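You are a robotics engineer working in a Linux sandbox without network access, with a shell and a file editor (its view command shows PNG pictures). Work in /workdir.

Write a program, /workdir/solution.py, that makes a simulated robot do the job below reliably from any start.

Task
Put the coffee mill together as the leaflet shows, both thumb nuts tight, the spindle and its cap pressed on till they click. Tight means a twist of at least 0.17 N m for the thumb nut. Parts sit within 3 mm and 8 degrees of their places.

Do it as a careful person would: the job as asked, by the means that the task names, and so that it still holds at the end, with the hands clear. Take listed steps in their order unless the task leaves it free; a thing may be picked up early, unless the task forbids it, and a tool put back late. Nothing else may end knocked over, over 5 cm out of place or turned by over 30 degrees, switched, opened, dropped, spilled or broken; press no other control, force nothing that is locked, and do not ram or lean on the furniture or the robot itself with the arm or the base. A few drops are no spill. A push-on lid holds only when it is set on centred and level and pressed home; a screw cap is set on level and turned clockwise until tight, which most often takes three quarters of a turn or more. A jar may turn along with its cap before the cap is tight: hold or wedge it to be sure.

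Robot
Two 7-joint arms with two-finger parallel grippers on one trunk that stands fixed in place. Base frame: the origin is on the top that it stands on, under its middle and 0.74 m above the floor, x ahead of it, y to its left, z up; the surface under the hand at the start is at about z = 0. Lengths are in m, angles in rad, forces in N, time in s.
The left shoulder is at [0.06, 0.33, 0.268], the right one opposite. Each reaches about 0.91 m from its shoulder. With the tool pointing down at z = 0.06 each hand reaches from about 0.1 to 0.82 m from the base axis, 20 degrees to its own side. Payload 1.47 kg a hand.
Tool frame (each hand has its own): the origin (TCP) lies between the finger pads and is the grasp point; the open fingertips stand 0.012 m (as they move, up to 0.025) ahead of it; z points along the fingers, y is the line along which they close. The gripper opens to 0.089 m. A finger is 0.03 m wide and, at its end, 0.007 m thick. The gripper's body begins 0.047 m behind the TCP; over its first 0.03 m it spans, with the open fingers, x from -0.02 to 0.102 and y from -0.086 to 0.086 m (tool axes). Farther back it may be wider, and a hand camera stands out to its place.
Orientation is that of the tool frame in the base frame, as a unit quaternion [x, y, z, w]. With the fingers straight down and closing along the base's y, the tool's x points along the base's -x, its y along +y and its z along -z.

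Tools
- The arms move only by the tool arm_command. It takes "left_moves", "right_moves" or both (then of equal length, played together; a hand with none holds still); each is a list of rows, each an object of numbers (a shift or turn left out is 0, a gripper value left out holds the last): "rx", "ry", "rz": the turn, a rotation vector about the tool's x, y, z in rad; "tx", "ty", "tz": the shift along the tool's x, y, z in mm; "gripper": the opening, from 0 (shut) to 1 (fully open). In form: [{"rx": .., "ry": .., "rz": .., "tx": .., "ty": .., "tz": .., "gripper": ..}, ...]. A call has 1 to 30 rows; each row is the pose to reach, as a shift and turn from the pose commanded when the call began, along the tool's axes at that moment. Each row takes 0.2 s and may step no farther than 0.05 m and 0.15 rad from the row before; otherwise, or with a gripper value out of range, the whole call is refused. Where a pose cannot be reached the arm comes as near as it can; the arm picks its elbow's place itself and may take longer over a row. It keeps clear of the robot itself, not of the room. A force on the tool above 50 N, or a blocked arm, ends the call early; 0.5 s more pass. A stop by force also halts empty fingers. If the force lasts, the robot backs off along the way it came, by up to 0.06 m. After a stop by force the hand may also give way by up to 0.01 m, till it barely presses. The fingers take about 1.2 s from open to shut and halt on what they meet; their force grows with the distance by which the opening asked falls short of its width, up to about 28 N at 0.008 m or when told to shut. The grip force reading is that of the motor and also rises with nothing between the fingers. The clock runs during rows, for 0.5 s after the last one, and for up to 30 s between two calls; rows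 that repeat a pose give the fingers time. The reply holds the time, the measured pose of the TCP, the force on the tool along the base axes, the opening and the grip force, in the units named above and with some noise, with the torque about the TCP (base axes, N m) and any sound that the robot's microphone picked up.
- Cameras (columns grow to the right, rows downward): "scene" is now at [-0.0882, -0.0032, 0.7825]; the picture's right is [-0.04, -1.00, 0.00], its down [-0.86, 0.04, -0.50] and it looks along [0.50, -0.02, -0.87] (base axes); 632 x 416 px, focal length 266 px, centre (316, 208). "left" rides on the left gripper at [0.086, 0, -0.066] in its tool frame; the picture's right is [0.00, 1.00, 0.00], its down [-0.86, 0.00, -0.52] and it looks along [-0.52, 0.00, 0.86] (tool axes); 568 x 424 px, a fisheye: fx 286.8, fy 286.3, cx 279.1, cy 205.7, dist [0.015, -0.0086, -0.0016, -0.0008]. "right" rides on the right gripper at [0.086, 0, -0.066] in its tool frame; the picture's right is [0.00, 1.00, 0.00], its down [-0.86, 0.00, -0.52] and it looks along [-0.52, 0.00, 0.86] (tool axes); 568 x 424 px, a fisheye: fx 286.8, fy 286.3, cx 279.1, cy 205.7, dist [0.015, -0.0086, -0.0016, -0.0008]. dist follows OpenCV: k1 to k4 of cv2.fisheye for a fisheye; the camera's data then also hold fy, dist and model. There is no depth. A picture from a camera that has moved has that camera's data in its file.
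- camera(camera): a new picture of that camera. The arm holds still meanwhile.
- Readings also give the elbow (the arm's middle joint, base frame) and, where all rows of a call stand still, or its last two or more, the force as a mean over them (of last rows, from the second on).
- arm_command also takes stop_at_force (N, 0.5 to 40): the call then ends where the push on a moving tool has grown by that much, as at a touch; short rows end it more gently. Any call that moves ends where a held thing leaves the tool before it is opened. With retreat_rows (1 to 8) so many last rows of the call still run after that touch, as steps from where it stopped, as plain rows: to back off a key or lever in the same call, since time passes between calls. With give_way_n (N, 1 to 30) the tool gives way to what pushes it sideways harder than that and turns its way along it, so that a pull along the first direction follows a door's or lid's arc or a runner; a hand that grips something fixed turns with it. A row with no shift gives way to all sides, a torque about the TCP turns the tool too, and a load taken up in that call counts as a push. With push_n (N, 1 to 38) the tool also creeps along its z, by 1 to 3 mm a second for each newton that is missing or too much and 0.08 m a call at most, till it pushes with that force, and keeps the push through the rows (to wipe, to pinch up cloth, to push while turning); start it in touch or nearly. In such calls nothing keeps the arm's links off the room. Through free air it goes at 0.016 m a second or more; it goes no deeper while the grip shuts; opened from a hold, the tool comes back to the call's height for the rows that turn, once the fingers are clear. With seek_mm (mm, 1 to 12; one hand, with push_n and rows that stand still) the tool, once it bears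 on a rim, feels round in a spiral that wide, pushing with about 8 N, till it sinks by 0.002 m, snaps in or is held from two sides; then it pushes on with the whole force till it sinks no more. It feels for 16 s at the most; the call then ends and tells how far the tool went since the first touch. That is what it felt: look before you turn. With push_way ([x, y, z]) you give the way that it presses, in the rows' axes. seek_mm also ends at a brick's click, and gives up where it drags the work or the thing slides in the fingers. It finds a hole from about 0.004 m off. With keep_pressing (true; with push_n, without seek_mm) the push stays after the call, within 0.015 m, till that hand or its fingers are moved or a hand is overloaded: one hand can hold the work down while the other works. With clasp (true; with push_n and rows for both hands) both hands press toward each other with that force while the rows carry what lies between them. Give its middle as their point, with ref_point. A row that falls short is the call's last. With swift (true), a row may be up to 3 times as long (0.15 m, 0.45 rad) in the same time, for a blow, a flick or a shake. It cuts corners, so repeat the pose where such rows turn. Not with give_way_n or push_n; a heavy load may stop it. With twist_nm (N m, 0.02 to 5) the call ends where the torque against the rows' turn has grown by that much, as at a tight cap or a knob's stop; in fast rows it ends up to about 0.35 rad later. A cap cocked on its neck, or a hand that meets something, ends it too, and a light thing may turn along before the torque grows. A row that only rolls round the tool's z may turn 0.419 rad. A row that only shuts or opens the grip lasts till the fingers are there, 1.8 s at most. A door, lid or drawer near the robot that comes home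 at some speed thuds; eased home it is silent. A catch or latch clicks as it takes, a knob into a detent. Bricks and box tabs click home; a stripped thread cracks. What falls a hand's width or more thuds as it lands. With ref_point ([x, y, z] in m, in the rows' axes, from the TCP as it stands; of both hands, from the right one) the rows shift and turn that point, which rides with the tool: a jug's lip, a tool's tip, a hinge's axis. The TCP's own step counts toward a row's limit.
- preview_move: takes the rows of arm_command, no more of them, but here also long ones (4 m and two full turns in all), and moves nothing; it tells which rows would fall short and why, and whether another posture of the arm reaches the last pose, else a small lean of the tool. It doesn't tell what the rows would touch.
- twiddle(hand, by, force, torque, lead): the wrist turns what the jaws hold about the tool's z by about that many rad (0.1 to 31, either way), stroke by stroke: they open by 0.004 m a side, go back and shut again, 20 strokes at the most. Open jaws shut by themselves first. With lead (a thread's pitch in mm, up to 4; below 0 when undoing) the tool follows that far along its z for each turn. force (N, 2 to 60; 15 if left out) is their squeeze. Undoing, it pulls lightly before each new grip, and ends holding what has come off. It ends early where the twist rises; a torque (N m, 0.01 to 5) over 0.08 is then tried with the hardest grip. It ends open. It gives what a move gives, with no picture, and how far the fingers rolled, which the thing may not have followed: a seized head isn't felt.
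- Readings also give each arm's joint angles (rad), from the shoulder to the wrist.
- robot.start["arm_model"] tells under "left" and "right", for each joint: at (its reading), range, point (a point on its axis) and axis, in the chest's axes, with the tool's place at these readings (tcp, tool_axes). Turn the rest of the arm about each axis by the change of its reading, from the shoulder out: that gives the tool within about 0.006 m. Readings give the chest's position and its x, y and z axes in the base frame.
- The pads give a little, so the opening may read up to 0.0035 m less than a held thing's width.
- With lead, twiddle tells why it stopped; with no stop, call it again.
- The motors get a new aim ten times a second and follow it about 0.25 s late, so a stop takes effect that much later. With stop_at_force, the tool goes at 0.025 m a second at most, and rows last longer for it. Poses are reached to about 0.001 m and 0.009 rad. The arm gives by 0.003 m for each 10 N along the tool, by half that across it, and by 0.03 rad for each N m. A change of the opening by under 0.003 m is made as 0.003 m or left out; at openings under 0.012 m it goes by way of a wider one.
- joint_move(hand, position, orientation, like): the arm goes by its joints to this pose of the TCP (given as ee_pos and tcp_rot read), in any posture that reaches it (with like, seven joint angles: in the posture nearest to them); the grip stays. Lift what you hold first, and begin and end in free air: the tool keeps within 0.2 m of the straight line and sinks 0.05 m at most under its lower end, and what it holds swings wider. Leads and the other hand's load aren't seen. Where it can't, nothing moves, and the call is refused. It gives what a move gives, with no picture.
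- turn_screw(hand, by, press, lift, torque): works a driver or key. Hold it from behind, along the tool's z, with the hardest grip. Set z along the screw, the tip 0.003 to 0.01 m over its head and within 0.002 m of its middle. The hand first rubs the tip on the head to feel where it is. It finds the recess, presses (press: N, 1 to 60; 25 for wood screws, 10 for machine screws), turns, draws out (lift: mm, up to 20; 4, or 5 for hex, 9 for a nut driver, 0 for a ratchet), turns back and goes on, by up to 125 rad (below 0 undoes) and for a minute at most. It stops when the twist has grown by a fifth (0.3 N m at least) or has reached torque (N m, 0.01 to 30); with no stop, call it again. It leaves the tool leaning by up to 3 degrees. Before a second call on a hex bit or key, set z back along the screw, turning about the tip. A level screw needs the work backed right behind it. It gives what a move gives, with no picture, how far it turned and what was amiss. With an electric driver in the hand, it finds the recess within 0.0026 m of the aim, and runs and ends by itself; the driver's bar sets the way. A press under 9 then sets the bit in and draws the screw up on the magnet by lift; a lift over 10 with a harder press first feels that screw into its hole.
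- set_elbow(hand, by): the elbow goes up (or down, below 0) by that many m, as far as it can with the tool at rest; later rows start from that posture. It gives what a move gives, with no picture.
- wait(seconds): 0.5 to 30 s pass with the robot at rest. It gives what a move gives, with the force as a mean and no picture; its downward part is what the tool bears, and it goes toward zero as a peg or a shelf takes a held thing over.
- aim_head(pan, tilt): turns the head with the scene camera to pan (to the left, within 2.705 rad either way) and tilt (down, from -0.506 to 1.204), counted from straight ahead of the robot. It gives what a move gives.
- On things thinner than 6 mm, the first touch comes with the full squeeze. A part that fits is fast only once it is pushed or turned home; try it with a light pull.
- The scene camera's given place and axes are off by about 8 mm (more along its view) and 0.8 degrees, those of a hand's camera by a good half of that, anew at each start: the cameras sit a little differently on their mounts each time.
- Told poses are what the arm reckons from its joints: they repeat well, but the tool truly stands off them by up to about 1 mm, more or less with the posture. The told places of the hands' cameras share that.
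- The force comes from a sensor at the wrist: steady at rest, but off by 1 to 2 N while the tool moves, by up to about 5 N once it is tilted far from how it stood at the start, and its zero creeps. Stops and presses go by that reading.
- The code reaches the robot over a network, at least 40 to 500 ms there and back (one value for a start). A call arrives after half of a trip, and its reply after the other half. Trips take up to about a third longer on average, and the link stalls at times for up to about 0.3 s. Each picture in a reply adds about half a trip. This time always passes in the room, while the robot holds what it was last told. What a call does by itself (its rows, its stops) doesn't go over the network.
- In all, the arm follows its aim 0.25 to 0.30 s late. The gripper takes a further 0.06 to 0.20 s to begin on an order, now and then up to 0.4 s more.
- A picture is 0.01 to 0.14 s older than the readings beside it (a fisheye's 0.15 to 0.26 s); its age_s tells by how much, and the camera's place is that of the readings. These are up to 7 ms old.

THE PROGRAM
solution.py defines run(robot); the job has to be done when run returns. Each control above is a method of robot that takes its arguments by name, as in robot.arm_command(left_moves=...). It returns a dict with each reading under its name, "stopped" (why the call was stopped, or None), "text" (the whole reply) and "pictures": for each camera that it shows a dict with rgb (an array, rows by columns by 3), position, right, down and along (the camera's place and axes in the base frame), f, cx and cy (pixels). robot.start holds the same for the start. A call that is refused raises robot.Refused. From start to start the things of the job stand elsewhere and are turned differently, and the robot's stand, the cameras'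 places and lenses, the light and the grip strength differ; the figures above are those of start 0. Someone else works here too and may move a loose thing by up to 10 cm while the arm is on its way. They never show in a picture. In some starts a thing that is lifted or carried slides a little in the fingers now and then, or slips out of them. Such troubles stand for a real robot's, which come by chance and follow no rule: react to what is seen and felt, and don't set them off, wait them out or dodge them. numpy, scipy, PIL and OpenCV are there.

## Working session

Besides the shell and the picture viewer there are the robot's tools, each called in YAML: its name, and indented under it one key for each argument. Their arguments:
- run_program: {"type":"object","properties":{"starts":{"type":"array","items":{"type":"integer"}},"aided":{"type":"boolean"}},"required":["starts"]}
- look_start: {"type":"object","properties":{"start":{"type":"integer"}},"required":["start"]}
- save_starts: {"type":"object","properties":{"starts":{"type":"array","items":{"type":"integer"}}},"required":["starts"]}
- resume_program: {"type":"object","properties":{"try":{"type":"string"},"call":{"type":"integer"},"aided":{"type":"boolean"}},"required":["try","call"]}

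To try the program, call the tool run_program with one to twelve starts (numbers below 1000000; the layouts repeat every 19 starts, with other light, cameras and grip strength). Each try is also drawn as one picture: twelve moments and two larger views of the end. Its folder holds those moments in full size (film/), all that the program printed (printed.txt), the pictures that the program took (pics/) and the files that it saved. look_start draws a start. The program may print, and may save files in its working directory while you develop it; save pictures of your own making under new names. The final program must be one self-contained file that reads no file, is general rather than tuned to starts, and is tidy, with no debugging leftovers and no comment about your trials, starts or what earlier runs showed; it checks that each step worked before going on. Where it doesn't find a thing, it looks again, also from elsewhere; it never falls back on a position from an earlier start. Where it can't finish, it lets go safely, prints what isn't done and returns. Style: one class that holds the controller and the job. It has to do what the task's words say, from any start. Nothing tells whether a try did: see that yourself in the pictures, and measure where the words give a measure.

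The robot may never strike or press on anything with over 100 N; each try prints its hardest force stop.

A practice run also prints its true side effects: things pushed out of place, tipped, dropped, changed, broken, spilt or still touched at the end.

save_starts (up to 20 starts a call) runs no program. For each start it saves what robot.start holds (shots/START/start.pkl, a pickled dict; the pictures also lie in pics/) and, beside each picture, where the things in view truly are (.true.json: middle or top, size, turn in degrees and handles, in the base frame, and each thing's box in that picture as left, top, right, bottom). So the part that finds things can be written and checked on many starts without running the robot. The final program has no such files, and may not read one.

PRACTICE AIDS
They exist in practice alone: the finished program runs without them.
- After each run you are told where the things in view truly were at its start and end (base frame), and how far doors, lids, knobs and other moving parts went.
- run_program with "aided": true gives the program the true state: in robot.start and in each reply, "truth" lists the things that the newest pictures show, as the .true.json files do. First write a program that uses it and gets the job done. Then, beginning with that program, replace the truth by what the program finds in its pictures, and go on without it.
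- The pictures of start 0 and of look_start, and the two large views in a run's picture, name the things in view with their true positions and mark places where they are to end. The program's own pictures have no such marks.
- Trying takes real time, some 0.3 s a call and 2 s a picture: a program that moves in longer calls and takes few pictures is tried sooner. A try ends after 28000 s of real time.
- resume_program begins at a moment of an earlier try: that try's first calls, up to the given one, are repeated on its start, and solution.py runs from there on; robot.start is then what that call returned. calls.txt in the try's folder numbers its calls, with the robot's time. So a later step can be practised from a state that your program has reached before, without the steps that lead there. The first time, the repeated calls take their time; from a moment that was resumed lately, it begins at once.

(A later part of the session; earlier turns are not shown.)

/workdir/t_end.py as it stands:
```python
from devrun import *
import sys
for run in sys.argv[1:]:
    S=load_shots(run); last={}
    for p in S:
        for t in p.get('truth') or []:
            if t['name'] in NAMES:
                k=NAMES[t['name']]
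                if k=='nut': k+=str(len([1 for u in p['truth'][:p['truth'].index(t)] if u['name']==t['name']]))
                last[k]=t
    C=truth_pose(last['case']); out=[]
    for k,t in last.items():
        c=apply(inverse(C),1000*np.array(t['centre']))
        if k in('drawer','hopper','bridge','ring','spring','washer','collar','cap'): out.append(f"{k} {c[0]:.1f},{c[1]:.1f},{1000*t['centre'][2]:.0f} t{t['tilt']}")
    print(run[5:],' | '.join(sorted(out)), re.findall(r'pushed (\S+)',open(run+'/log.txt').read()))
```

run_program:
  starts: [24,26,27,31,33,35,38,39,21,23,28,29]
  aided: true

```text
start 24: the program ran to its end; ended at 1121 s after 451 calls; force stops 0; side effects: mill wheel is still touched; picture: runs/025_start24/film.png
truly, at the start (base frame, m): coffee mill case middle [0.343, -0.089, 0.072], turned -174.0 degrees; grounds box middle [0.245, 0.085, 0.026], turned -87.0 degrees; cone burr middle [0.43, 0.104, 0.02], turned 19.0 degrees; ring burr middle [0.526, 0.328, 0.012], turned 107.0 degrees; burr spring middle [0.379, 0.126, 0.019], turned -54.0 degrees; thrust washer middle [0.293, 0.142, 0.018], turned -90.0 degrees; copper hopper middle [0.288, 0.278, 0.031], turned 109.0 degrees; bridge bar middle [0.46, -0.3, 0.02], turned -90.0 degrees; grind collar middle [0.663, -0.422, 0.009], turned -175.0 degrees; crank arm middle [0.41, -0.235, 0.021], turned 97.0 degrees; crank grip middle [0.183, -0.395, 0.018], turned -80.0 degrees; mill spindle middle [0.443, 0.056, 0.063], turned -90.0 degrees; thumb nut middle [0.197, -0.208, 0.007], turned -129.0 degrees; thumb nut middle [0.588, -0.371, 0.007], turned 70.0 degrees; spindle cap middle [0.336, -0.348, 0.016], turned -132.0 degrees; coffee mill leaflet middle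 [0.61, -0.093, 0.133], turned -89.0 degrees
truly, at the end (base frame, m): coffee mill case middle [0.343, -0.089, 0.072], turned -174.0 degrees; grounds box middle [0.342, -0.068, 0.031], turned -174.0 degrees; burr spring middle [0.343, -0.089, 0.107], turned -94.0 degrees; thrust washer middle [0.343, -0.089, 0.119], turned -159.0 degrees; copper hopper middle [0.344, -0.089, 0.097], turned 115.0 degrees; bridge bar middle [0.343, -0.089, 0.126], turned 5.0 degrees; grind collar middle [0.663, -0.422, 0.212], turned -175.0 degrees; crank arm middle [0.41, -0.235, 0.021], turned 97.0 degrees; crank grip middle [0.183, -0.395, 0.018], turned -80.0 degrees; mill spindle middle [0.343, -0.089, 0.115], turned 141.0 degrees; thumb nut middle [0.387, -0.084, 0.136], turned 117.0 degrees; thumb nut middle [0.299, -0.093, 0.136], turned 121.0 degrees; spindle cap middle [0.336, -0.348, 0.016], turned -132.0 degrees; coffee mill leaflet middle [0.61, -0.093, 0.133], turned -89.0 degrees; blue crank board middle [0.38, -0.345, 0.01], turned -90.0 degrees
ended todo ['collar'] cpu 132 troubles 11 pokes 21 pops 0 thuds 0

start 26: the program ran to its end; ended at 1220 s after 490 calls; force stops 0; side effects: none; picture: runs/025_start26/film.png
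truly, at the start (base frame, m): coffee mill case middle [0.322, 0.065, 0.072], turned -68.0 degrees; grounds box middle [0.247, 0.417, 0.026], turned 76.0 degrees; cone burr middle [0.437, 0.398, 0.02], turned 22.0 degrees; ring burr middle [0.546, 0.309, 0.012], turned -80.0 degrees; burr spring middle [0.353, 0.323, 0.019], turned 0.0 degrees; thrust washer middle [0.289, 0.343, 0.018], turned -96.0 degrees; copper hopper middle [0.367, 0.443, 0.033], turned 75.0 degrees; bridge bar middle [0.46, -0.15, 0.02], turned -90.0 degrees; grind collar middle [0.322, -0.25, 0.017], turned -168.0 degrees; crank arm middle [0.508, -0.319, 0.017], turned -63.0 degrees; crank grip middle [0.196, -0.072, 0.018], turned 60.0 degrees; mill spindle middle [0.429, 0.243, 0.063], turned -96.0 degrees; thumb nut middle [0.469, -0.062, 0.01], turned 142.0 degrees; thumb nut middle [0.334, -0.395, 0.007], turned 142.0 degrees; spindle cap middle [0.35, -0.205, 0.016], turned -170.0 degrees; blue burr board middle [0.358, 0.331, 0.017], turned -96.0 degrees
truly, at the end (base frame, m): coffee mill case middle [0.322, 0.065, 0.072], turned -68.0 degrees; grounds box middle [0.303, 0.058, 0.031], turned -68.0 degrees; cone burr middle [0.322, 0.064, 0.084], turned 18.0 degrees; ring burr middle [0.321, 0.064, 0.072], turned 62.0 degrees; copper hopper middle [0.321, 0.064, 0.097], turned -9.0 degrees; bridge bar middle [0.322, 0.065, 0.126], turned -68.0 degrees; grind collar middle [0.322, 0.065, 0.139], turned -146.0 degrees; crank arm middle [0.336, 0.031, 0.159], turned -68.0 degrees; crank grip middle [0.351, -0.006, 0.167], turned -173.0 degrees; mill spindle middle [0.322, 0.065, 0.115], turned 67.0 degrees; thumb nut middle [0.338, 0.024, 0.136], turned -160.0 degrees; thumb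 nut middle [0.305, 0.106, 0.136], turned 26.0 degrees; spindle cap middle [0.322, 0.065, 0.169], turned -148.0 degrees
ended todo [] cpu 108 troubles 0 pokes 20 pops 0 thuds 0

start 27: the program ran to its end; ended at 174 s after 86 calls; force stops 0; side effects: mill drawer is still touched; picture: runs/025_start27/film.png
truly, at the start (base frame, m): coffee mill case middle [0.185, 0.068, 0.072], turned 115.0 degrees; grounds box middle [0.029, 0.186, 0.019], turned -147.0 degrees; cone burr middle [0.463, 0.384, 0.012], turned -121.0 degrees; ring burr middle [0.274, 0.396, 0.02], turned 134.0 degrees; burr spring middle [0.317, 0.291, 0.019], turned 59.0 degrees; thrust washer middle [0.21, 0.3, 0.018], turned -90.0 degrees; copper hopper middle [0.176, 0.416, 0.03], turned 105.0 degrees; bridge bar middle [0.36, -0.15, 0.02], turned -90.0 degrees; grind collar middle [0.265, -0.062, 0.014], turned -41.0 degrees; crank arm middle [0.139, -0.163, 0.013], turned 82.0 degrees; crank grip middle [0.238, -0.392, 0.018], turned 127.0 degrees; mill spindle middle [0.36, 0.215, 0.063], turned -90.0 degrees; thumb nut middle [0.254, -0.301, 0.015], turned -139.0 degrees; thumb nut middle [0.206, -0.151, 0.015], turned 32.0 degrees; spindle cap middle [0.247, -0.197, 0.016], turned -113.0 degrees; coffee mill leaflet middle [0.516, 0.032, 0.133], turned -89.0 degrees
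truly, at the end (base frame, m): coffee mill case middle [0.185, 0.068, 0.072], turned 115.0 degrees; grounds box middle [0.31, 0.329, 0.454], turned 0.0 degrees; cone burr middle [0.463, 0.384, 0.012], turned -121.0 degrees; ring burr middle [0.274, 0.396, 0.02], turned 134.0 degrees; thrust washer middle [0.21, 0.3, 0.018], turned -90.0 degrees; copper hopper middle [0.176, 0.416, 0.03], turned 105.0 degrees; bridge bar middle [0.36, -0.15, 0.02], turned -90.0 degrees; grind collar middle [0.265, -0.062, 0.014], turned -41.0 degrees; crank arm middle [0.139, -0.163, 0.013], turned 82.0 degrees; crank grip middle [0.238, -0.392, 0.018], turned 127.0 degrees; mill spindle middle [0.36, 0.215, 0.063], turned -90.0 degrees; thumb nut middle [0.254, -0.301, 0.015], turned -139.0 degrees; thumb nut middle [0.206, -0.151, 0.015], turned 32.0 degrees; spindle cap middle [0.247, -0.197, 0.016], turned -113.0 degrees
ended todo ['drawer'] cpu 46 troubles 11 pokes 0 pops 0 thuds 0

start 31: the program ran to its end; ended at 1372 s after 629 calls; force stops 0; side effects: none; picture: runs/025_start31/film.png
truly, at the start (base frame, m): coffee mill case middle [0.22, 0.1, 0.072], turned -90.0 degrees; grounds box middle [0.243, 0.226, 0.027], turned -73.0 degrees; cone burr middle [0.272, 0.417, 0.02], turned 88.0 degrees; ring burr middle [0.375, 0.527, 0.012], turned 91.0 degrees; burr spring middle [0.247, 0.3, 0.019], turned 138.0 degrees; thrust washer middle [0.21, 0.35, 0.018], turned -90.0 degrees; copper hopper middle [-0.003, 0.219, 0.025], turned 115.0 degrees; bridge bar middle [0.36, -0.1, 0.02], turned -90.0 degrees; grind collar middle [0.19, -0.001, 0.009], turned 64.0 degrees; crank arm middle [0.207, -0.249, 0.021], turned 167.0 degrees; crank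 grip middle [0.236, -0.337, 0.018], turned 52.0 degrees; mill spindle middle [0.36, 0.265, 0.063], turned -90.0 degrees; thumb nut middle [0.106, -0.217, 0.007], turned 145.0 degrees; thumb nut middle [0.449, -0.182, 0.007], turned 158.0 degrees; spindle cap middle [0.247, -0.193, 0.016], turned 162.0 degrees; coffee mill leaflet middle [0.514, 0.089, 0.133], turned -89.0 degrees
truly, at the end (base frame, m): coffee mill case middle [0.22, 0.1, 0.072], turned -90.0 degrees; grounds box middle [0.2, 0.101, 0.031], turned -90.0 degrees; cone burr middle [0.22, 0.1, 0.084], turned 61.0 degrees; ring burr middle [0.221, 0.1, 0.072], turned 16.0 degrees; burr spring middle [0.22, 0.1, 0.107], turned 84.0 degrees; copper hopper middle [0.22, 0.099, 0.097], turned 145.0 degrees; bridge bar middle [0.22, 0.101, 0.126], turned -90.0 degrees; grind collar middle [0.22, 0.1, 0.139], turned -117.0 degrees; crank arm middle [0.218, 0.063, 0.159], turned -94.0 degrees; crank grip middle [0.215, 0.025, 0.167], turned 126.0 degrees; thumb nut middle [0.22, 0.144, 0.136], turned 61.0 degrees; thumb nut middle [0.22, 0.056, 0.136], turned -27.0 degrees; spindle cap middle [0.22, 0.1, 0.169], turned -50.0 degrees
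ended todo [] cpu 168 troubles 2 pokes 71 pops 2 thuds 0

start 33: the program ran to its end; ended at 727 s after 265 calls; force stops 0; side effects: none; picture: runs/025_start33/film.png
truly, at the start (base frame, m): coffee mill case middle [0.294, -0.012, 0.072], turned 162.0 degrees; grounds box middle [0.214, 0.343, 0.024], turned 177.0 degrees; cone burr middle [0.421, 0.414, 0.012], turned 116.0 degrees; ring burr middle [0.213, 0.119, 0.018], turned -67.0 degrees; burr spring middle [0.339, 0.226, 0.019], turned -95.0 degrees; thrust washer middle [0.264, 0.233, 0.018], turned -95.0 degrees; copper hopper middle [0.328, 0.423, 0.025], turned -101.0 degrees; bridge bar middle [0.46, -0.2, 0.02], turned -90.0 degrees; grind collar middle [0.475, -0.419, 0.009], turned 107.0 degrees; crank arm middle [0.54, -0.372, 0.013], turned -58.0 degrees; crank grip middle [0.442, -0.05, 0.018], turned 19.0 degrees; mill spindle middle [0.406, 0.134, 0.063], turned -95.0 degrees; thumb nut middle [0.136, -0.145, 0.007], turned 87.0 degrees; thumb nut middle [0.135, -0.253, 0.007], turned 86.0 degrees; spindle cap middle [0.346, -0.249, 0.016], turned -113.0 degrees; blue crank board middle [0.38, -0.245, 0.01], turned -90.0 degrees
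truly, at the end (base frame, m): coffee mill case middle [0.294, -0.012, 0.072], turned 162.0 degrees; grounds box middle [0.214, 0.343, 0.024], turned 177.0 degrees; cone burr middle [0.421, 0.414, 0.012], turned 116.0 degrees; ring burr middle [0.213, 0.119, 0.018], turned -67.0 degrees; thrust washer middle [0.264, 0.233, 0.018], turned -95.0 degrees; copper hopper middle [0.328, 0.423, 0.025], turned -101.0 degrees; bridge bar middle [0.46, -0.2, 0.02], turned -90.0 degrees; grind collar middle [0.475, -0.419, 0.009], turned 107.0 degrees; crank arm middle [0.54, -0.372, 0.013], turned -58.0 degrees; crank grip middle [0.442, -0.05, 0.018], turned 19.0 degrees; mill spindle middle [0.406, 0.134, 0.063], turned -95.0 degrees; thumb nut middle [0.136, -0.145, 0.007], turned 87.0 degrees; thumb nut middle [0.135, -0.253, 0.007], turned 86.0 degrees; spindle cap middle [0.346, -0.249, 0.016], turned -113.0 degrees
ended todo ['drawer'] cpu 221 troubles 11 pokes 0 pops 0 thuds 0

start 35: the program ran to its end; ended at 1470 s after 655 calls; force stops 0; side effects: none; picture: runs/025_start35/film.png
truly, at the start (base frame, m): coffee mill case middle [0.242, 0.0, 0.072], turned -173.0 degrees; grounds box middle [0.224, 0.442, 0.019], turned 77.0 degrees; cone burr middle [0.386, 0.281, 0.02], turned -147.0 degrees; ring burr middle [0.417, 0.349, 0.02], turned -14.0 degrees; burr spring middle [0.304, 0.216, 0.019], turned 134.0 degrees; thrust washer middle [0.26, 0.25, 0.018], turned -90.0 degrees; copper hopper middle [0.078, 0.16, 0.025], turned 4.0 degrees; bridge bar middle [0.41, -0.2, 0.02], turned -90.0 degrees; grind collar middle [0.492, -0.25, 0.009], turned -40.0 degrees; crank arm middle [0.25, -0.245, 0.021], turned 1.0 degrees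; crank grip middle [0.296, -0.343, 0.026], turned 21.0 degrees; mill spindle middle [0.41, 0.165, 0.063], turned -90.0 degrees; thumb nut middle [0.301, -0.195, 0.015], turned -119.0 degrees; thumb nut middle [0.402, -0.067, 0.007], turned -2.0 degrees; spindle cap middle [0.308, -0.284, 0.016], turned -163.0 degrees; blue crank board middle [0.33, -0.245, 0.01], turned -90.0 degrees
truly, at the end (base frame, m): coffee mill case middle [0.242, 0.0, 0.072], turned -173.0 degrees; grounds box middle [0.24, 0.02, 0.031], turned -172.0 degrees; cone burr middle [0.242, -0.001, 0.084], turned 133.0 degrees; ring burr middle [0.243, 0.0, 0.072], turned -113.0 degrees; burr spring middle [0.243, -0.001, 0.107], turned -55.0 degrees; thrust washer middle [0.243, 0.0, 0.119], turned -65.0 degrees; copper hopper middle [0.243, -0.001, 0.097], turned -171.0 degrees; bridge bar middle [0.242, -0.001, 0.126], turned -173.0 degrees; grind collar middle [0.242, 0.0, 0.139], turned 44.0 degrees; crank arm middle [0.206, -0.005, 0.159], turned -173.0 degrees; crank grip middle [0.167, -0.01, 0.167], turned 58.0 degrees; mill spindle middle [0.242, -0.001, 0.115], turned 20.0 degrees; thumb nut middle [0.199, -0.006, 0.136], turned 122.0 degrees; thumb nut middle [0.286, 0.005, 0.136], turned -134.0 degrees; spindle cap middle [0.242, -0.001, 0.169], turned 9.0 degrees
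ended todo [] cpu 180 troubles 4 pokes 92 pops 0 thuds 0

start 38: the program ran to its end; ended at 1192 s after 533 calls; force stops 0; side effects: none; picture: runs/025_start38/film.png
truly, at the start (base frame, m): coffee mill case middle [0.284, -0.033, 0.072], turned -100.0 degrees; grounds box middle [0.286, 0.11, 0.027], turned -116.0 degrees; cone burr middle [0.441, 0.22, 0.02], turned 150.0 degrees; ring burr middle [0.452, 0.311, 0.02], turned 108.0 degrees; burr spring middle [0.394, 0.229, 0.019], turned -29.0 degrees; thrust washer middle [0.31, 0.2, 0.018], turned -90.0 degrees; copper hopper middle [0.18, 0.239, 0.025], turned -135.0 degrees; bridge bar middle [0.46, -0.25, 0.02], turned -90.0 degrees; grind collar middle [0.461, -0.463, 0.009], turned 127.0 degrees; crank arm middle [0.47, -0.373, 0.021], turned 89.0 degrees; crank grip middle [0.224, -0.293, 0.018], turned 90.0 degrees; mill spindle middle [0.46, 0.115, 0.063], turned -90.0 degrees; thumb nut middle [0.632, -0.347, 0.007], turned 39.0 degrees; thumb nut middle [0.35, -0.366, 0.015], turned 177.0 degrees; spindle cap middle [0.358, -0.281, 0.016], turned -89.0 degrees; blue crank board middle [0.38, -0.295, 0.01], turned -90.0 degrees
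truly, at the end (base frame, m): coffee mill case middle [0.284, -0.033, 0.072], turned -100.0 degrees; grounds box middle [0.264, -0.029, 0.031], turned -100.0 degrees; cone burr middle [0.284, -0.033, 0.084], turned 34.0 degrees; ring burr middle [0.284, -0.033, 0.072], turned -157.0 degrees; burr spring middle [0.284, -0.033, 0.107], turned -99.0 degrees; thrust washer middle [0.283, -0.033, 0.119], turned 123.0 degrees; copper hopper middle [0.285, -0.032, 0.097], turned -52.0 degrees; bridge bar middle [0.284, -0.033, 0.126], turned -100.0 degrees; grind collar middle [0.284, -0.033, 0.139], turned -64.0 degrees; crank arm middle [0.277, -0.069, 0.159], turned -101.0 degrees; crank grip middle [0.27, -0.108, 0.167], turned 124.0 degrees; mill spindle middle [0.284, -0.033, 0.115], turned -37.0 degrees; thumb nut middle [0.276, -0.076, 0.136], turned 108.0 degrees; thumb nut middle [0.292, 0.01, 0.136], turned -39.0 degrees; spindle cap middle [0.284, -0.033, 0.169], turned 95.0 degrees
ended todo [] cpu 120 troubles 1 pokes 33 pops 0 thuds 1

start 39: the program ran to its end; ended at 1490 s after 561 calls; force stops 0; side effects: none; picture: runs/025_start39/film.png
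truly, at the start (base frame, m): coffee mill case middle [0.266, 0.098, 0.072], turned -90.0 degrees; grounds box middle [0.3, 0.28, 0.027], turned 103.0 degrees; cone burr middle [0.541, 0.342, 0.012], turned -91.0 degrees; ring burr middle [0.285, 0.483, 0.02], turned -110.0 degrees; burr spring middle [0.296, 0.39, 0.019], turned -77.0 degrees; thrust washer middle [0.222, 0.374, 0.018], turned -77.0 degrees; copper hopper middle [0.163, 0.503, 0.03], turned 118.0 degrees; bridge bar middle [0.41, -0.1, 0.02], turned -90.0 degrees; grind collar middle [0.093, -0.075, 0.009], turned -59.0 degrees; crank arm middle [0.195, -0.038, 0.018], turned -179.0 degrees; crank grip middle [0.171, -0.263, 0.018], turned 172.0 degrees; mill spindle middle [0.387, 0.323, 0.063], turned -77.0 degrees; thumb nut middle [0.276, -0.193, 0.015], turned -32.0 degrees; thumb nut middle [0.48, -0.2, 0.007], turned -158.0 degrees; spindle cap middle [0.345, -0.173, 0.016], turned -80.0 degrees; coffee mill leaflet middle [0.558, 0.067, 0.133], turned -89.0 degrees
truly, at the end (base frame, m): coffee mill case middle [0.266, 0.098, 0.072], turned -90.0 degrees; grounds box middle [0.248, 0.098, 0.031], turned -90.0 degrees; cone burr middle [0.266, 0.098, 0.084], turned -137.0 degrees; burr spring middle [0.267, 0.099, 0.107], turned -135.0 degrees; thrust washer middle [0.266, 0.098, 0.119], turned -89.0 degrees; copper hopper middle [0.265, 0.097, 0.097], turned 18.0 degrees; bridge bar middle [0.266, 0.098, 0.126], turned 90.0 degrees; grind collar middle [0.267, 0.098, 0.139], turned 32.0 degrees; crank arm middle [0.268, 0.061, 0.159], turned -88.0 degrees; crank grip middle [0.269, 0.022, 0.167], turned -176.0 degrees; thumb nut middle [0.266, 0.142, 0.136], turned 31.0 degrees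; thumb nut middle [0.267, 0.054, 0.136], turned 158.0 degrees; spindle cap middle [0.266, 0.098, 0.169], turned 130.0 degrees
ended todo [] cpu 183 troubles 2 pokes 26 pops 0 thuds 0

start 21: the program ran to its end; ended at 1285 s after 612 calls; force stops 0; side effects: none; picture: runs/025_start21/film.png
truly, at the start (base frame, m): coffee mill case middle [0.295, -0.052, 0.072], turned -69.0 degrees; grounds box middle [0.132, 0.072, 0.019], turned 21.0 degrees; cone burr middle [0.544, 0.219, 0.012], turned 83.0 degrees; ring burr middle [0.474, 0.382, 0.012], turned 140.0 degrees; burr spring middle [0.357, 0.185, 0.019], turned -180.0 degrees; thrust washer middle [0.31, 0.2, 0.018], turned -90.0 degrees; copper hopper middle [0.458, 0.023, 0.025], turned -103.0 degrees; bridge bar middle [0.46, -0.25, 0.02], turned -90.0 degrees; grind collar middle [0.534, -0.463, 0.009], turned -119.0 degrees; crank arm middle [0.322, -0.297, 0.026], turned 86.0 degrees; crank grip middle [0.481, -0.49, 0.018], turned 51.0 degrees; mill spindle middle [0.46, 0.115, 0.063], turned -90.0 degrees; thumb nut middle [0.343, -0.483, 0.007], turned -110.0 degrees; thumb nut middle [0.445, -0.338, 0.015], turned 95.0 degrees; spindle cap middle [0.39, -0.295, 0.016], turned -90.0 degrees; blue crank board middle [0.38, -0.295, 0.01], turned -90.0 degrees
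truly, at the end (base frame, m): coffee mill case middle [0.295, -0.052, 0.072], turned -69.0 degrees; grounds box middle [0.276, -0.058, 0.031], turned -69.0 degrees; cone burr middle [0.295, -0.052, 0.084], turned -41.0 degrees; ring burr middle [0.295, -0.052, 0.072], turned -18.0 degrees; burr spring middle [0.295, -0.051, 0.107], turned 81.0 degrees; thrust washer middle [0.295, -0.051, 0.119], turned -156.0 degrees; copper hopper middle [0.295, -0.053, 0.097], turned -67.0 degrees; bridge bar middle [0.295, -0.052, 0.126], turned 112.0 degrees; grind collar middle [0.295, -0.052, 0.139], turned -158.0 degrees; crank arm middle [0.308, -0.086, 0.159], turned -70.0 degrees; crank grip middle [0.321, -0.123, 0.167], turned -5.0 degrees; mill spindle middle [0.295, -0.052, 0.115], turned -129.0 degrees; thumb nut middle [0.311, -0.093, 0.136], turned -119.0 degrees; thumb nut middle [0.279, -0.011, 0.136], turned -34.0 degrees; spindle cap middle [0.295, -0.052, 0.169], turned 112.0 degrees
ended todo [] cpu 176 troubles 3 pokes 28 pops 0 thuds 1

start 23: the program ran to its end; ended at 1997 s after 843 calls; force stops 0; side effects: none; picture: runs/025_start23/film.png
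truly, at the start (base frame, m): coffee mill case middle [0.257, -0.063, 0.072], turned 177.0 degrees; grounds box middle [0.259, 0.122, 0.027], turned 58.0 degrees; cone burr middle [0.377, 0.144, 0.02], turned 95.0 degrees; ring burr middle [0.495, 0.219, 0.012], turned -179.0 degrees; burr spring middle [0.294, 0.209, 0.019], turned -96.0 degrees; thrust washer middle [0.26, 0.2, 0.018], turned -90.0 degrees; copper hopper middle [0.278, 0.385, 0.025], turned 134.0 degrees; bridge bar middle [0.41, -0.25, 0.02], turned -90.0 degrees; grind collar middle [0.303, -0.404, 0.017], turned 6.0 degrees; crank arm middle [0.292, -0.172, 0.021], turned -164.0 degrees; crank grip middle [0.184, -0.199, 0.018], turned -170.0 degrees; mill spindle middle [0.41, 0.115, 0.063], turned -90.0 degrees; thumb nut middle [0.509, -0.358, 0.007], turned 149.0 degrees; thumb nut middle [0.26, -0.34, 0.015], turned 23.0 degrees; spindle cap middle [0.323, -0.263, 0.016], turned 61.0 degrees; coffee mill leaflet middle [0.562, -0.038, 0.133], turned -92.0 degrees
truly, at the end (base frame, m): coffee mill case middle [0.257, -0.063, 0.072], turned 177.0 degrees; grounds box middle [0.258, -0.043, 0.031], turned 177.0 degrees; cone burr middle [0.257, -0.063, 0.084], turned -153.0 degrees; ring burr middle [0.257, -0.063, 0.072], turned 30.0 degrees; burr spring middle [0.257, -0.063, 0.107], turned -113.0 degrees; copper hopper middle [0.257, -0.063, 0.097], turned 90.0 degrees; bridge bar middle [0.257, -0.063, 0.126], turned 176.0 degrees; grind collar middle [0.257, -0.063, 0.139], turned -161.0 degrees; crank arm middle [0.22, -0.062, 0.159], turned 178.0 degrees; crank grip middle [0.18, -0.06, 0.167], turned 113.0 degrees; thumb nut middle [0.213, -0.061, 0.136], turned -115.0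 degrees; thumb nut middle [0.301, -0.065, 0.136], turned 29.0 degrees; spindle cap middle [0.257, -0.063, 0.169], turned -66.0 degrees
ended todo [] cpu 342 troubles 7 pokes 33 pops 0 thuds 0

start 28: the program ran to its end; ended at 1347 s after 482 calls; force stops 0; side effects: none; picture: runs/025_start28/film.png
truly, at the start (base frame, m): coffee mill case middle [0.254, 0.117, 0.072], turned -108.0 degrees; grounds box middle [0.436, 0.394, 0.023], turned 76.0 degrees; cone burr middle [0.177, 0.478, 0.017], turned 179.0 degrees; ring burr middle [0.349, 0.531, 0.012], turned 7.0 degrees; burr spring middle [0.262, 0.321, 0.019], turned -157.0 degrees; thrust washer middle [0.21, 0.35, 0.018], turned -90.0 degrees; copper hopper middle [0.065, 0.217, 0.025], turned 127.0 degrees; bridge bar middle [0.36, -0.1, 0.02], turned -90.0 degrees; grind collar middle [0.244, -0.068, 0.017], turned -15.0 degrees; crank arm middle [0.116, -0.031, 0.013], turned 58.0 degrees; crank grip middle [0.196, -0.002, 0.018], turned -137.0 degrees; mill spindle middle [0.36, 0.265, 0.063], turned -90.0 degrees; thumb nut middle [0.261, -0.267, 0.015], turned 174.0 degrees; thumb nut middle [0.502, -0.241, 0.007], turned 68.0 degrees; spindle cap middle [0.231, -0.175, 0.016], turned -70.0 degrees; coffee mill leaflet middle [0.511, 0.082, 0.133], turned -92.0 degrees
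truly, at the end (base frame, m): coffee mill case middle [0.254, 0.117, 0.072], turned -108.0 degrees; grounds box middle [0.234, 0.122, 0.031], turned -108.0 degrees; cone burr middle [0.255, 0.116, 0.084], turned -169.0 degrees; ring burr middle [0.255, 0.116, 0.072], turned -41.0 degrees; burr spring middle [0.255, 0.116, 0.107], turned 179.0 degrees; copper hopper middle [0.254, 0.115, 0.097], turned 124.0 degrees; bridge bar middle [0.254, 0.117, 0.126], turned -108.0 degrees; grind collar middle [0.255, 0.116, 0.139], turned -78.0 degrees; crank arm middle [0.242, 0.082, 0.159], turned -110.0 degrees; crank grip middle [0.229, 0.045, 0.167], turned -8.0 degrees; thumb nut middle [0.268, 0.158, 0.136], turned 94.0 degrees; thumb nut middle [0.241, 0.075, 0.136], turned 137.0 degrees; spindle cap middle [0.254, 0.117, 0.169], turned 71.0 degrees
ended todo [] cpu 160 troubles 0 pokes 23 pops 0 thuds 0

start 29: the program ran to its end; ended at 1365 s after 635 calls; force stops 0; side effects: none; picture: runs/025_start29/film.png
truly, at the start (base frame, m): coffee mill case middle [0.342, 0.095, 0.072], turned 0.0 degrees; grounds box middle [0.227, 0.263, 0.024], turned 26.0 degrees; cone burr middle [0.394, 0.191, 0.012], turned 177.0 degrees; ring burr middle [0.568, 0.431, 0.012], turned -65.0 degrees; burr spring middle [0.375, 0.381, 0.019], turned 135.0 degrees; thrust washer middle [0.294, 0.36, 0.018], turned -90.0 degrees; copper hopper middle [0.364, 0.462, 0.033], turned 70.0 degrees; bridge bar middle [0.448, -0.114, 0.02], turned -91.0 degrees; grind collar middle [0.419, -0.292, 0.014], turned 1.0 degrees; crank arm middle [0.246, -0.062, 0.019], turned -139.0 degrees; crank grip middle [0.559, -0.188, 0.018], turned -12.0 degrees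; mill spindle middle [0.444, 0.274, 0.063], turned -90.0 degrees; thumb nut middle [0.474, 0.034, 0.007], turned 161.0 degrees; thumb nut middle [0.605, -0.198, 0.007], turned 5.0 degrees; spindle cap middle [0.347, -0.193, 0.016], turned -81.0 degrees; coffee mill leaflet middle [0.61, 0.074, 0.133], turned -89.0 degrees
truly, at the end (base frame, m): coffee mill case middle [0.341, 0.096, 0.072], turned -1.0 degrees; grounds box middle [0.341, 0.078, 0.031], turned -1.0 degrees; copper hopper middle [0.34, 0.095, 0.097], turned 125.0 degrees; bridge bar middle [0.341, 0.097, 0.126], turned -1.0 degrees; grind collar middle [0.341, 0.096, 0.138], turned -58.0 degrees; crank arm middle [0.378, 0.096, 0.159], turned -1.0 degrees; crank grip middle [0.417, 0.095, 0.167], turned 62.0 degrees; thumb nut middle [0.297, 0.097, 0.136], turned -101.0 degrees; thumb nut middle [0.385, 0.095, 0.136], turned 55.0 degrees; spindle cap middle [0.341, 0.096, 0.169], turned -142.0 degrees
ended todo [] cpu 148 troubles 5 pokes 39 pops 0 thuds 0
```

```bash
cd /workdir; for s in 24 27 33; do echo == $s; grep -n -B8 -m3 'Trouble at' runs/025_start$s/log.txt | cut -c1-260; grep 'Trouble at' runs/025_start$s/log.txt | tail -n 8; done
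```

```text
== 24
501-  located collar [ 0.97  0.07 -0.  ] 0.91 0.88
502-444 t=1106.7 arm_command right {'rows': 1, 'last': {'tx': 3.15, 'ty': -0.67, 'tz': 25.25}} p [660.0, -423.8, 56.5] F [0.2, 0.1, 1.6] M [-0.04, 0.03, 0.0] o 44.0 g 0.1 
503-445 t=1108.8 arm_command right {'stop_at_force': 6, 'rows': 7, 'last': {'tx': 4.12, 'ty': 0.36, 'tz': 29.14, 'ry': -0.01}} p [660.4, -422.9, 27.5] F [0.4, 0.1, 1.5] M [-0.04, 0.06, 0.0] o 44.0 g 0.0 
504-446 t=1110.1 arm_command right {'rows': 1, 'last': {'gripper': 0.0}} p [660.3, -423.0, 27.6] F [0.4, 0.1, 1.6] M [-0.04, 0.08, 0.0] o 29.5 g 27.9 
505-  grasp off [-0.4   0.1  -0.47] opening 29.5 29.8
506-448 camera right shot 80
507-    TRUE hold collar [ 0.73 -0.5  -0.31] tilt 0 0.2 
508-449 t=1113.0 arm_command right {'rows': 4, 'last': {'tx': -8.75, 'ty': 0.04, 'tz': -54.3}} p [660.2, -423.0, 82.8] F [0.2, -0.1, 1.0] M [0.01, 0.04, 0.0] o 29.5 g 28.2 
509:Trouble at 1113 s, with the collar: no way for the arm.
510-450 t=1119.9 arm_command right {'stop_at_force': 15, 'rows': 8, 'last': {'tx': -23.62, 'ty': -0.25, 'tz': -145.29}} p [660.5, -422.8, 229.4] F [0.8, 0.1, 1.5] M [-0.04, 0.13, -0.01] o 29.5 g 27.6 
511:Trouble at 1120 s, with the collar: no way for the arm.
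512-451 t=1121.2 arm_command right {'stop_at_force': 15, 'rows': 1, 'last': {'tx': -0.1, 'tz': -0.59}} p [660.4, -422.6, 230.5] F [0.7, 0.1, 1.4] M [-0.03, 0.11, 0.0] o 29.5 g 28.0 
513:Trouble at 1121 s, with the collar: no way for the arm.
Trouble at 1121 s, with the collar: no way for the arm.
Trouble at 1121 s, with the collar: no way for the arm.
Trouble at 1121 s, with the collar: no way for the arm.
Trouble at 1121 s, with the collar: no way for the arm.
Trouble at 1121 s, with the collar: no way for the arm.
Trouble at 1121 s, with the collar: no way for the arm.
Trouble at 1121 s, with the collar: no way for the arm.
Trouble at 1121 s, with the collar: no way for the arm.
== 27
66-79 t=164.1 arm_command left {'stop_at_force': 6, 'rows': 7, 'last': {'tx': -17.68, 'ty': -0.65, 'tz': 24.44}} p [28.8, 186.8, 26.1] F [0.0, -0.4, -0.4] M [0.08, -0.01, -0.02] o 69.9 g 0.0 
67-80 t=165.8 arm_command left {'rows': 1, 'last': {'gripper': 0.0}} p [28.9, 185.7, 26.6] F [0.9, 0.0, 3.4] M [0.05, -0.11, -0.07] o 56.4 g 22.5 
68-  grasp off [-0.3  -0.4  -1.26] opening 56.4 56.3
69-82 camera left shot 20
70-    TRUE hold drawer [-0.62 -1.05 -0.43] tilt 0 0.3 
71-83 t=168.5 arm_command left {'rows': 4, 'last': {'tx': 31.28, 'ty': -0.04, 'tz': -45.24}} p [28.7, 186.7, 80.5] F [0.2, -0.4, -0.8] M [0.07, 0.02, 0.0] o 56.4 g 22.2 
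72-84 t=169.9 arm_command left {'rows': 2, 'last': {'tx': 33.81, 'ty': -0.19, 'tz': -48.96}} p [29.6, 185.8, 140.2] F [0.1, -0.3, -0.4] M [0.03, -0.01, 0.0] o 56.4 g 22.3 
73-85 t=172.7 joint_move left {} p [310.0, 324.5, 460.3] F [-0.2, 0.2, -0.7] M [-0.04, -0.01, 0.0] o 56.4 g 22.3 
74:Trouble at 173 s, with the drawer: no way for the arm.
75-86 t=174.0 joint_move left {} p [310.1, 324.7, 460.0] F [0.1, 0.2, -0.9] M [-0.03, 0.0, 0.0] o 56.4 g 23.0 
76:Trouble at 174 s, with the drawer: no way for the arm.
77:Trouble at 174 s, with the drawer: there is no free spot for the drawer.
Trouble at 174 s, with the drawer: there is no free spot for the drawer.
Trouble at 174 s, with the drawer: there is no free spot for the drawer.
Trouble at 174 s, with the drawer: there is no free spot for the drawer.
Trouble at 174 s, with the drawer: there is no free spot for the drawer.
Trouble at 174 s, with the drawer: there is no free spot for the drawer.
Trouble at 174 s, with the drawer: there is no free spot for the drawer.
Trouble at 174 s, with the drawer: there is no free spot for the drawer.
Trouble at 174 s, with the drawer: there is no free spot for the drawer.
== 33
67-81 t=221.0 arm_command left {'rows': 2, 'last': {'tx': -39.56, 'ty': -43.92, 'tz': 23.81}} p [217.1, 338.2, 95.5] F [-0.9, 0.4, 0.5] M [-0.09, -0.09, -0.11] o 69.9 g 0.0 left hand out of reach, approached as far as the arm can: row 2 (row 2: the arm would m
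68-82 t=222.3 arm_command left {'rows': 1, 'last': {'tx': -2.91, 'ty': 34.2, 'tz': 6.83}} p [251.9, 339.9, 95.7] F [-0.1, 0.2, 0.4] M [-0.06, -0.01, 0.0] o 69.9 g 0.1 
69-83 t=228.3 joint_move left {} p [310.1, 325.2, 460.3] F [0.0, 0.0, -0.6] M [0.0, 0.0, 0.01] o 69.9 g 0.1 
70-84 t=234.2 joint_move left {} p [246.3, 339.1, 140.1] F [-0.3, 0.4, 0.2] M [-0.04, -0.04, -0.03] o 69.9 g 0.0 
71-85 t=236.0 arm_command left {'rows': 2, 'last': {'tx': -39.16, 'ty': -43.42, 'tz': 23.98}} p [211.2, 338.2, 87.4] F [-0.4, 0.4, 0.7] M [-0.11, -0.02, -0.03] o 69.9 g 0.1 
72-87 camera left shot 22
73-  located drawer [0.05 0.38 0.28] 0.73 0.75
74-88 t=239.9 arm_command left {'rows': 1, 'last': {'tx': -20.03, 'ty': -4.28, 'tz': 13.56}} p [211.5, 338.1, 83.9] F [-0.6, 0.3, 0.4] M [-0.06, -0.06, -0.06] o 69.9 g 0.0 left hand out of reach, approached as far as the arm can: row 1 (row 1: the arm would me
75:Trouble at 240 s, with the drawer: something is in the way of the drawer.
--
85-    TRUE drawer [0.214, 0.343, 0.024] tilt 10 | believed [[213.5, 342.5, 23.0]]
86-  plan drawer | drawer None left -55 24.625000000000004 6.2
87-100 t=277.2 arm_command left {'rows': 1, 'last': {'gripper': 0.79}} p [235.0, 329.0, 196.5] F [0.3, -0.1, -0.6] M [0.04, 0.06, 0.02] o 69.9 g 0.1 
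88-101 t=279.1 joint_move left {} p [246.1, 339.4, 140.1] F [-0.4, 0.4, 0.5] M [-0.08, -0.04, -0.03] o 69.9 g 0.0 
89-102 t=281.5 arm_command left {'rows': 2, 'last': {'tx': -39.22, 'ty': -43.41, 'tz': 23.67}} p [211.7, 338.5, 87.3] F [-0.2, 0.8, 0.2] M [-0.06, -0.04, -0.02] o 69.9 g 0.2 
90-104 camera left shot 26
91-  located drawer [-0.18  0.38  0.48] 0.73 0.76
92-105 t=285.3 arm_command left {'rows': 1, 'last': {'tx': -20.05, 'ty': -4.51, 'tz': 13.74, 'ry': 0.01}} p [211.9, 338.1, 85.8] F [-0.1, 0.2, 0.5] M [-0.06, -0.02, 0.01] o 69.9 g 0.1 left hand out of reach, approached as far as the arm can: row 1 (row 1: the 
93:Trouble at 285 s, with the drawer: something is in the way of the drawer.
--
103-    TRUE drawer [0.214, 0.343, 0.024] tilt 10 | believed [[213.5, 342.1, 22.6]]
104-  plan drawer | drawer None left -55 24.625000000000004 6.1
105-117 t=322.7 arm_command left {'rows': 1, 'last': {'gripper': 0.79}} p [235.1, 329.2, 196.4] F [0.3, 0.1, -1.0] M [0.03, 0.09, 0.04] o 69.9 g 0.0 
106-118 t=324.7 joint_move left {} p [246.3, 339.2, 139.8] F [-0.3, 0.4, 0.4] M [-0.07, -0.03, -0.01] o 69.9 g 0.1 
107-119 t=326.3 arm_command left {'rows': 2, 'last': {'tx': -39.4, 'ty': -43.33, 'tz': 24.13}} p [212.0, 337.7, 86.8] F [-0.3, 0.5, 0.5] M [-0.09, -0.03, -0.02] o 69.9 g 0.1 
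108-121 camera left shot 30
109-  located drawer [0.04 0.39 0.34] 0.71 0.74
110-122 t=329.9 arm_command left {'rows': 1, 'last': {'tx': -19.77, 'ty': -4.9, 'tz': 14.0}} p [212.3, 337.8, 85.8] F [0.0, 0.5, 0.3] M [-0.07, -0.02, 0.01] o 69.9 g 0.0 left hand out of reach, approached as far as the arm can: row 1 (row 1: the arm would meet
111:Trouble at 330 s, with the drawer: something is in the way of the drawer.
Trouble at 378 s, with the drawer: something is in the way of the drawer.
Trouble at 441 s, with the drawer: something is in the way of the drawer.
Trouble at 483 s, with the drawer: something is in the way of the drawer.
Trouble at 531 s, with the drawer: something is in the way of the drawer.
Trouble at 575 s, with the drawer: something is in the way of the drawer.
Trouble at 624 s, with the drawer: something is in the way of the drawer.
Trouble at 666 s, with the drawer: something is in the way of the drawer.
Trouble at 713 s, with the drawer: something is in the way of the drawer.
```

```bash
cd /workdir && for s in 31 35 38 39 21 23 29; do echo == $s; grep 'Trouble at' runs/025_start$s/log.txt; done; python t_end.py runs/025_start{26,31,35,38,39,21,23,28,29}
```

```text
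== 31
Trouble at 1122 s, with the collar: the collar would not go on.
Trouble at 1301 s, with the grip: the grip would not go on.
== 35
Trouble at 478 s, with the hopper: the hopper is no longer where it was.
Trouble at 550 s, with the hopper: no way for the arm.
Trouble at 1175 s, with the collar: the collar would not go on.
Trouble at 1229 s, with the collar: the collar would not go on.
== 38
Trouble at 529 s, with the bridge: the bridge slipped out of the fingers.
== 39
Trouble at 1105 s, with the collar: the collar is no longer where it was.
Trouble at 1445 s, with the grip: no way for the arm.
== 21
Trouble at 301 s, with the drawer: the drawer would not go in.
Trouble at 339 s, with the drawer: the drawer would not go in.
Trouble at 605 s, with the bridge: the bridge slipped out of the fingers.
== 23
Trouble at 459 s, with the hopper: the hopper slipped out of the fingers.
Trouble at 1072 s, with the crank: the crank slipped out of the fingers.
Trouble at 1232 s, with the crank: no grip was found for the crank.
Trouble at 1257 s, with the crank: no grip was found for the crank.
Trouble at 1436 s, with the crank: the crank was not found.
Trouble at 1516 s, with the crank: no grip was found for the crank.
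Trouble at 1696 s, with the crank: the crank was not found.
== 29
Trouble at 213 s, with the drawer: the drawer did not go home.
Trouble at 227 s, with the drawer: the drawer did not go home.
Trouble at 240 s, with the drawer: the drawer did not go home.
Trouble at 254 s, with the drawer: the drawer did not go home.
Trouble at 268 s, with the drawer: the drawer did not go home.
025_start26 bridge 0.0,0.0,126 t0 | cap 0.0,0.0,169 t0 | collar 0.0,0.0,139 t1 | drawer -0.6,-20.2,31 t0 | hopper 0.6,-1.3,97 t0 | ring 0.6,-1.3,72 t0 | spring 0.0,0.0,107 t0 | washer 0.9,-0.4,119 t0 ['-0.3']
025_start31 bridge -1.0,0.0,126 t0 | cap 0.0,0.0,169 t0 | collar 0.0,0.0,139 t1 | drawer -1.0,-20.0,31 t0 | hopper 1.0,0.0,97 t0 | ring 0.0,1.0,72 t0 | spring 0.0,0.0,107 t0 | washer 0.0,0.0,119 t0 ['0.4']
025_start35 bridge 0.1,1.0,126 t0 | cap 0.1,1.0,169 t0 | collar 0.0,0.0,139 t1 | drawer -0.5,-20.1,31 t0 | hopper -0.9,1.1,97 t0 | ring -1.0,0.1,72 t0 | spring -0.9,1.1,107 t0 | washer -1.0,0.1,119 t0 ['0.6']
025_start38 bridge -0.0,0.0,126 t0 | cap -0.0,0.0,169 t0 | collar -0.0,0.0,139 t1 | drawer -0.5,-20.4,31 t0 | hopper -1.2,0.8,97 t0 | ring -0.0,0.0,72 t0 | spring -0.0,0.0,107 t0 | washer 0.2,-1.0,119 t0 ['0.5']
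025_start39 bridge 0.0,0.0,126 t0 | cap 0.0,0.0,169 t0 | collar 0.0,1.0,139 t1 | drawer 0.0,-18.0,31 t0 | hopper 1.0,-1.0,97 t0 | ring 1.0,0.0,72 t0 | spring -1.0,1.0,107 t0 | washer 0.0,0.0,119 t0 ['0.7']
025_start21 bridge 0.0,0.0,126 t0 | cap 0.0,0.0,169 t0 | collar 0.0,0.0,139 t1 | drawer -1.2,-19.9,31 t0 | hopper 0.9,-0.4,97 t0 | ring 0.0,0.0,72 t0 | spring -0.9,0.4,107 t0 | washer -0.9,0.4,119 t0 ['0.2']
025_start23 bridge 0.0,0.0,126 t0 | cap 0.0,0.0,169 t0 | collar 0.0,0.0,139 t1 | drawer 0.0,-20.0,31 t0 | hopper 0.0,0.0,97 t0 | ring 0.0,0.0,72 t0 | spring 0.0,0.0,107 t0 | washer 0.0,0.0,119 t0 ['0.1']
025_start28 bridge 0.0,0.0,126 t0 | cap 0.0,0.0,169 t0 | collar 0.6,1.3,139 t1 | drawer 1.4,-20.6,31 t0 | hopper 1.9,0.6,97 t0 | ring 0.6,1.3,72 t0 | spring 0.6,1.3,107 t0 | washer 0.0,0.0,119 t0 ['0.1']
025_start29 bridge -0.0,1.0,126 t0 | cap 0.0,0.0,169 t0 | collar 0.0,0.0,138 t0 | drawer 0.3,-18.0,31 t0 | hopper -1.0,-1.0,97 t0 | ring 0.0,-1.0,72 t0 | spring 0.0,0.0,107 t0 | washer 0.0,0.0,119 t0 ['-3.4', '-3.5', '-3.4', '-3.5', '-3.4', '-3.0']
```

```bash
cd /workdir && cat t_why.py | head -60; sed -n 490,500p runs/025_start24/log.txt | cut -c1-240; echo; sed -n 55,66p runs/025_start27/log.txt | cut -c1-240; echo; sed -n 52,68p runs/025_start33/log.txt | cut -c1-420
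```

```text
from devrun import *
import sys
S=load_shots('runs/013_start0')
def world(s):
    m=MillAssembler(Fake(S[0]['now'])); lf=[t['centre'] for t in LAY[s] if 'leaflet' in t['name']]
    lf=np.array(lf[0])*1000 if lf else np.array([610,1000*lay(s,'case')[0]['centre'][1],0])
    m.place_room(pose((lf[0]-275,lf[1],0)),pose((lf[0]-94,lf[1],0))); truth_world(m,s); m.case=truth_pose(lay(s,'case')[0])
    for p in m.loose:
        p.level=True; p.sure=True
        if p.tilt>60: p.pose=pose(middle_of(p),turn(EY*p.tilt*DEG))@pose(-SHAPES[p.kind].middle)
    return m
def topview(m,name='v/a.png',extra=()):
    im=np.full((900,1300,3),255,np.uint8)
    def px(p): return (int(650-p[1]),int(760-p[0]))
    for o in [*m.fixtures,*FRAME,*m.mill(),*extra]:
        for p in o.points: cv2.circle(im,px(p),1,(120,120,120),-1)
    for q in m.loose:
        for p in moved(part_body(q.kind),q.pose).points: cv2.circle(im,px(p),1,(0,0,200),-1)
        cv2.putText(im,q.kind,px(q.pose[:3,3]+[15,0,0]),0,.4,(200,0,0),1)
    for p in apply(m.table,SHAPES['table'].points): cv2.circle(im,px(p),1,(0,150,0),-1)
    if m.case is not None:
        for T in m.drawer_path():
            for p in moved(part_body('drawer'),T).points: cv2.circle(im,px(p),0,(0,150,150),-1)
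    return im
if __name__=='__main__':
    ims=[cv2.resize(topview(world(s)),(975,675),interpolation=cv2.INTER_AREA) for s in (2,18,17)]
    m=world(14); restore(m,'runs/018_start14/state_drawer.pkl'); ims.append(cv2.resize(topview(m),(975,675),interpolation=cv2.INTER_AREA))
    save('v/a.png',[i[...,::-1] for i in ims],2)
434 camera right shot 77
435 t=1091.6 joint_move right {} p [631.4, -497.4, 227.8] F [0.2, -0.3, 1.5] M [0.01, 0.05, 0.0] o 39.2 g 0.1 
436 t=1093.8 joint_move right {} p [628.8, -430.4, 95.6] F [0.6, -0.3, 1.3] M [0.02, 0.15, 0.03] o 39.2 g 0.0 
438 camera right shot 78
  inspected [('collar', 0.88, 0), ('collar', 0.88, 0), ('collar', 0.88, 0)]
    TRUE collar [0.663, -0.422, 0.009] tilt 0 | believed [[662.5, -421.4, 8.8]]
  plan collar | collar collar right 9 10.266666666666667 1.2
439 t=1098.8 arm_command right {'rows': 1, 'last': {'gripper': 0.5}} p [628.8, -430.4, 95.5] F [0.6, -0.2, 1.4] M [0.02, 0.15, 0.02] o 44.0 g 0.1 
440 t=1101.7 joint_move right {} p [586.0, -393.3, 118.5] F [0.4, -0.1, 1.6] M [-0.01, 0.13, 0.0] o 44.0 g 0.1 
441 t=1104.4 joint_move right {} p [659.1, -423.2, 82.5] F [0.5, 0.0, 1.6] M [-0.02, 0.1, 0.0] o 44.0 g 0.1 
443 camera right shot 79

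  opening -0.16 1.3 12.42
  known [('collar', 0.96, 24), ('hopper', 0.89, 13)] missing []
--- checkpoint drawer after call 71 t 123.3
  plan drawer | drawer None left -35 19.958333333333332 3.0
72 t=154.0 arm_command left {'rows': 1, 'last': {'gripper': 0.79}} p [310.0, 325.2, 460.0] F [0.5, -0.3, -0.3] M [0.06, 0.07, 0.0] o 69.9 g 0.1 
73 t=156.2 joint_move right {} p [310.3, -324.3, 460.3] F [0.0, -0.4, 0.2] M [0.06, 0.0, -0.01] o 88.8 g 0.0 
74 t=159.2 joint_move left {} p [28.9, 187.0, 100.0] F [0.4, 0.0, -0.2] M [0.01, 0.03, 0.04] o 69.9 g 0.1 
75 t=160.0 arm_command left {'rows': 1, 'last': {'tx': -11.34, 'ty': -0.21, 'tz': 15.57}} p [28.7, 185.8, 80.4] F [0.1, 0.0, 0.2] M [-0.02, -0.02, 0.02] o 69.9 g 0.0 
77 camera left shot 19
  located drawer [-0.2  -0.17  0.  ] 0.9 0.79
78 t=162.1 arm_command left {'rows': 1, 'last': {'tx': -13.59, 'ty': 0.47, 'tz': 20.7}} p [29.0, 187.4, 55.9] F [0.6, -0.2, -0.1] M [0.03, 0.05, 0.04] o 69.9 g 0.1 
79 t=164.1 arm_command left {'stop_at_force': 6, 'rows': 7, 'last': {'tx': -17.68, 'ty': -0.65, 'tz': 24.44}} p [28.8, 186.8, 26.1] F [0.0, -0.4, -0.4] M [0.08, -0.01, -0.02] o 69.9 g 0.0 

  opening -0.05 5.5 11.24
  known [('collar', 0.92, 0), ('ring', 0.76, 15), ('drawer', 0.71, 10)] missing []
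--- checkpoint drawer after call 68 t 150.6
69 t=184.0 joint_move right {} p [310.4, -324.4, 460.2] F [-0.4, 0.4, 0.1] M [-0.06, -0.05, -0.01] o 88.8 g 0.1 
70 t=186.5 joint_move left {} p [256.6, 294.9, 184.5] F [0.4, -0.3, 0.0] M [0.04, 0.06, 0.01] o 88.8 g 0.1 
72 camera left shot 19
73 t=191.3 joint_move left {} p [248.7, 395.8, 184.2] F [0.4, -0.1, -0.5] M [0.01, 0.07, 0.0] o 88.8 g 0.0 
75 camera left shot 20
76 t=197.2 joint_move left {} p [233.9, 328.9, 195.0] F [0.5, 0.0, -0.8] M [0.04, 0.1, 0.02] o 88.8 g 0.2 
78 camera left shot 21
  inspected [('drawer', 0.75, 10), ('drawer', 0.75, 10), ('drawer', 0.75, 10)]
    TRUE drawer [0.214, 0.343, 0.024] tilt 10 | believed [[213.6, 342.3, 23.0]]
  plan drawer | drawer None left -55 24.625000000000004 6.1
79 t=217.7 arm_command left {'rows': 1, 'last': {'gripper': 0.79}} p [234.1, 328.9, 195.1] F [0.4, 0.0, -0.7] M [0.03, 0.09, 0.03] o 69.9 g 0.0 
80 t=219.5 joint_move left {} p [246.8, 339.3, 140.4] F [-0.4, 0.4, 0.5] M [-0.08, -0.03, -0.04] o 69.9 g 0.1 
81 t=221.0 arm_command left {'rows': 2, 'last': {'tx': -39.56, 'ty': -43.92, 'tz': 23.81}} p [217.1, 338.2, 95.5] F [-0.9, 0.4, 0.5] M [-0.09, -0.09, -0.11] o 69.9 g 0.0 left hand out of reach, approached as far as the arm can: row 2 (row 2: the arm would meet the robot's body; short by 0.011 m and 0.0 rad)
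82 t=222.3 arm_command left {'rows': 1, 'last': {'tx': -2.91, 'ty': 34.2, 'tz': 6.83}} p [251.9, 339.9, 95.7] F [-0.1, 0.2, 0.4] M [-0.06, -0.01, 0.0] o 69.9 g 0.1 
```

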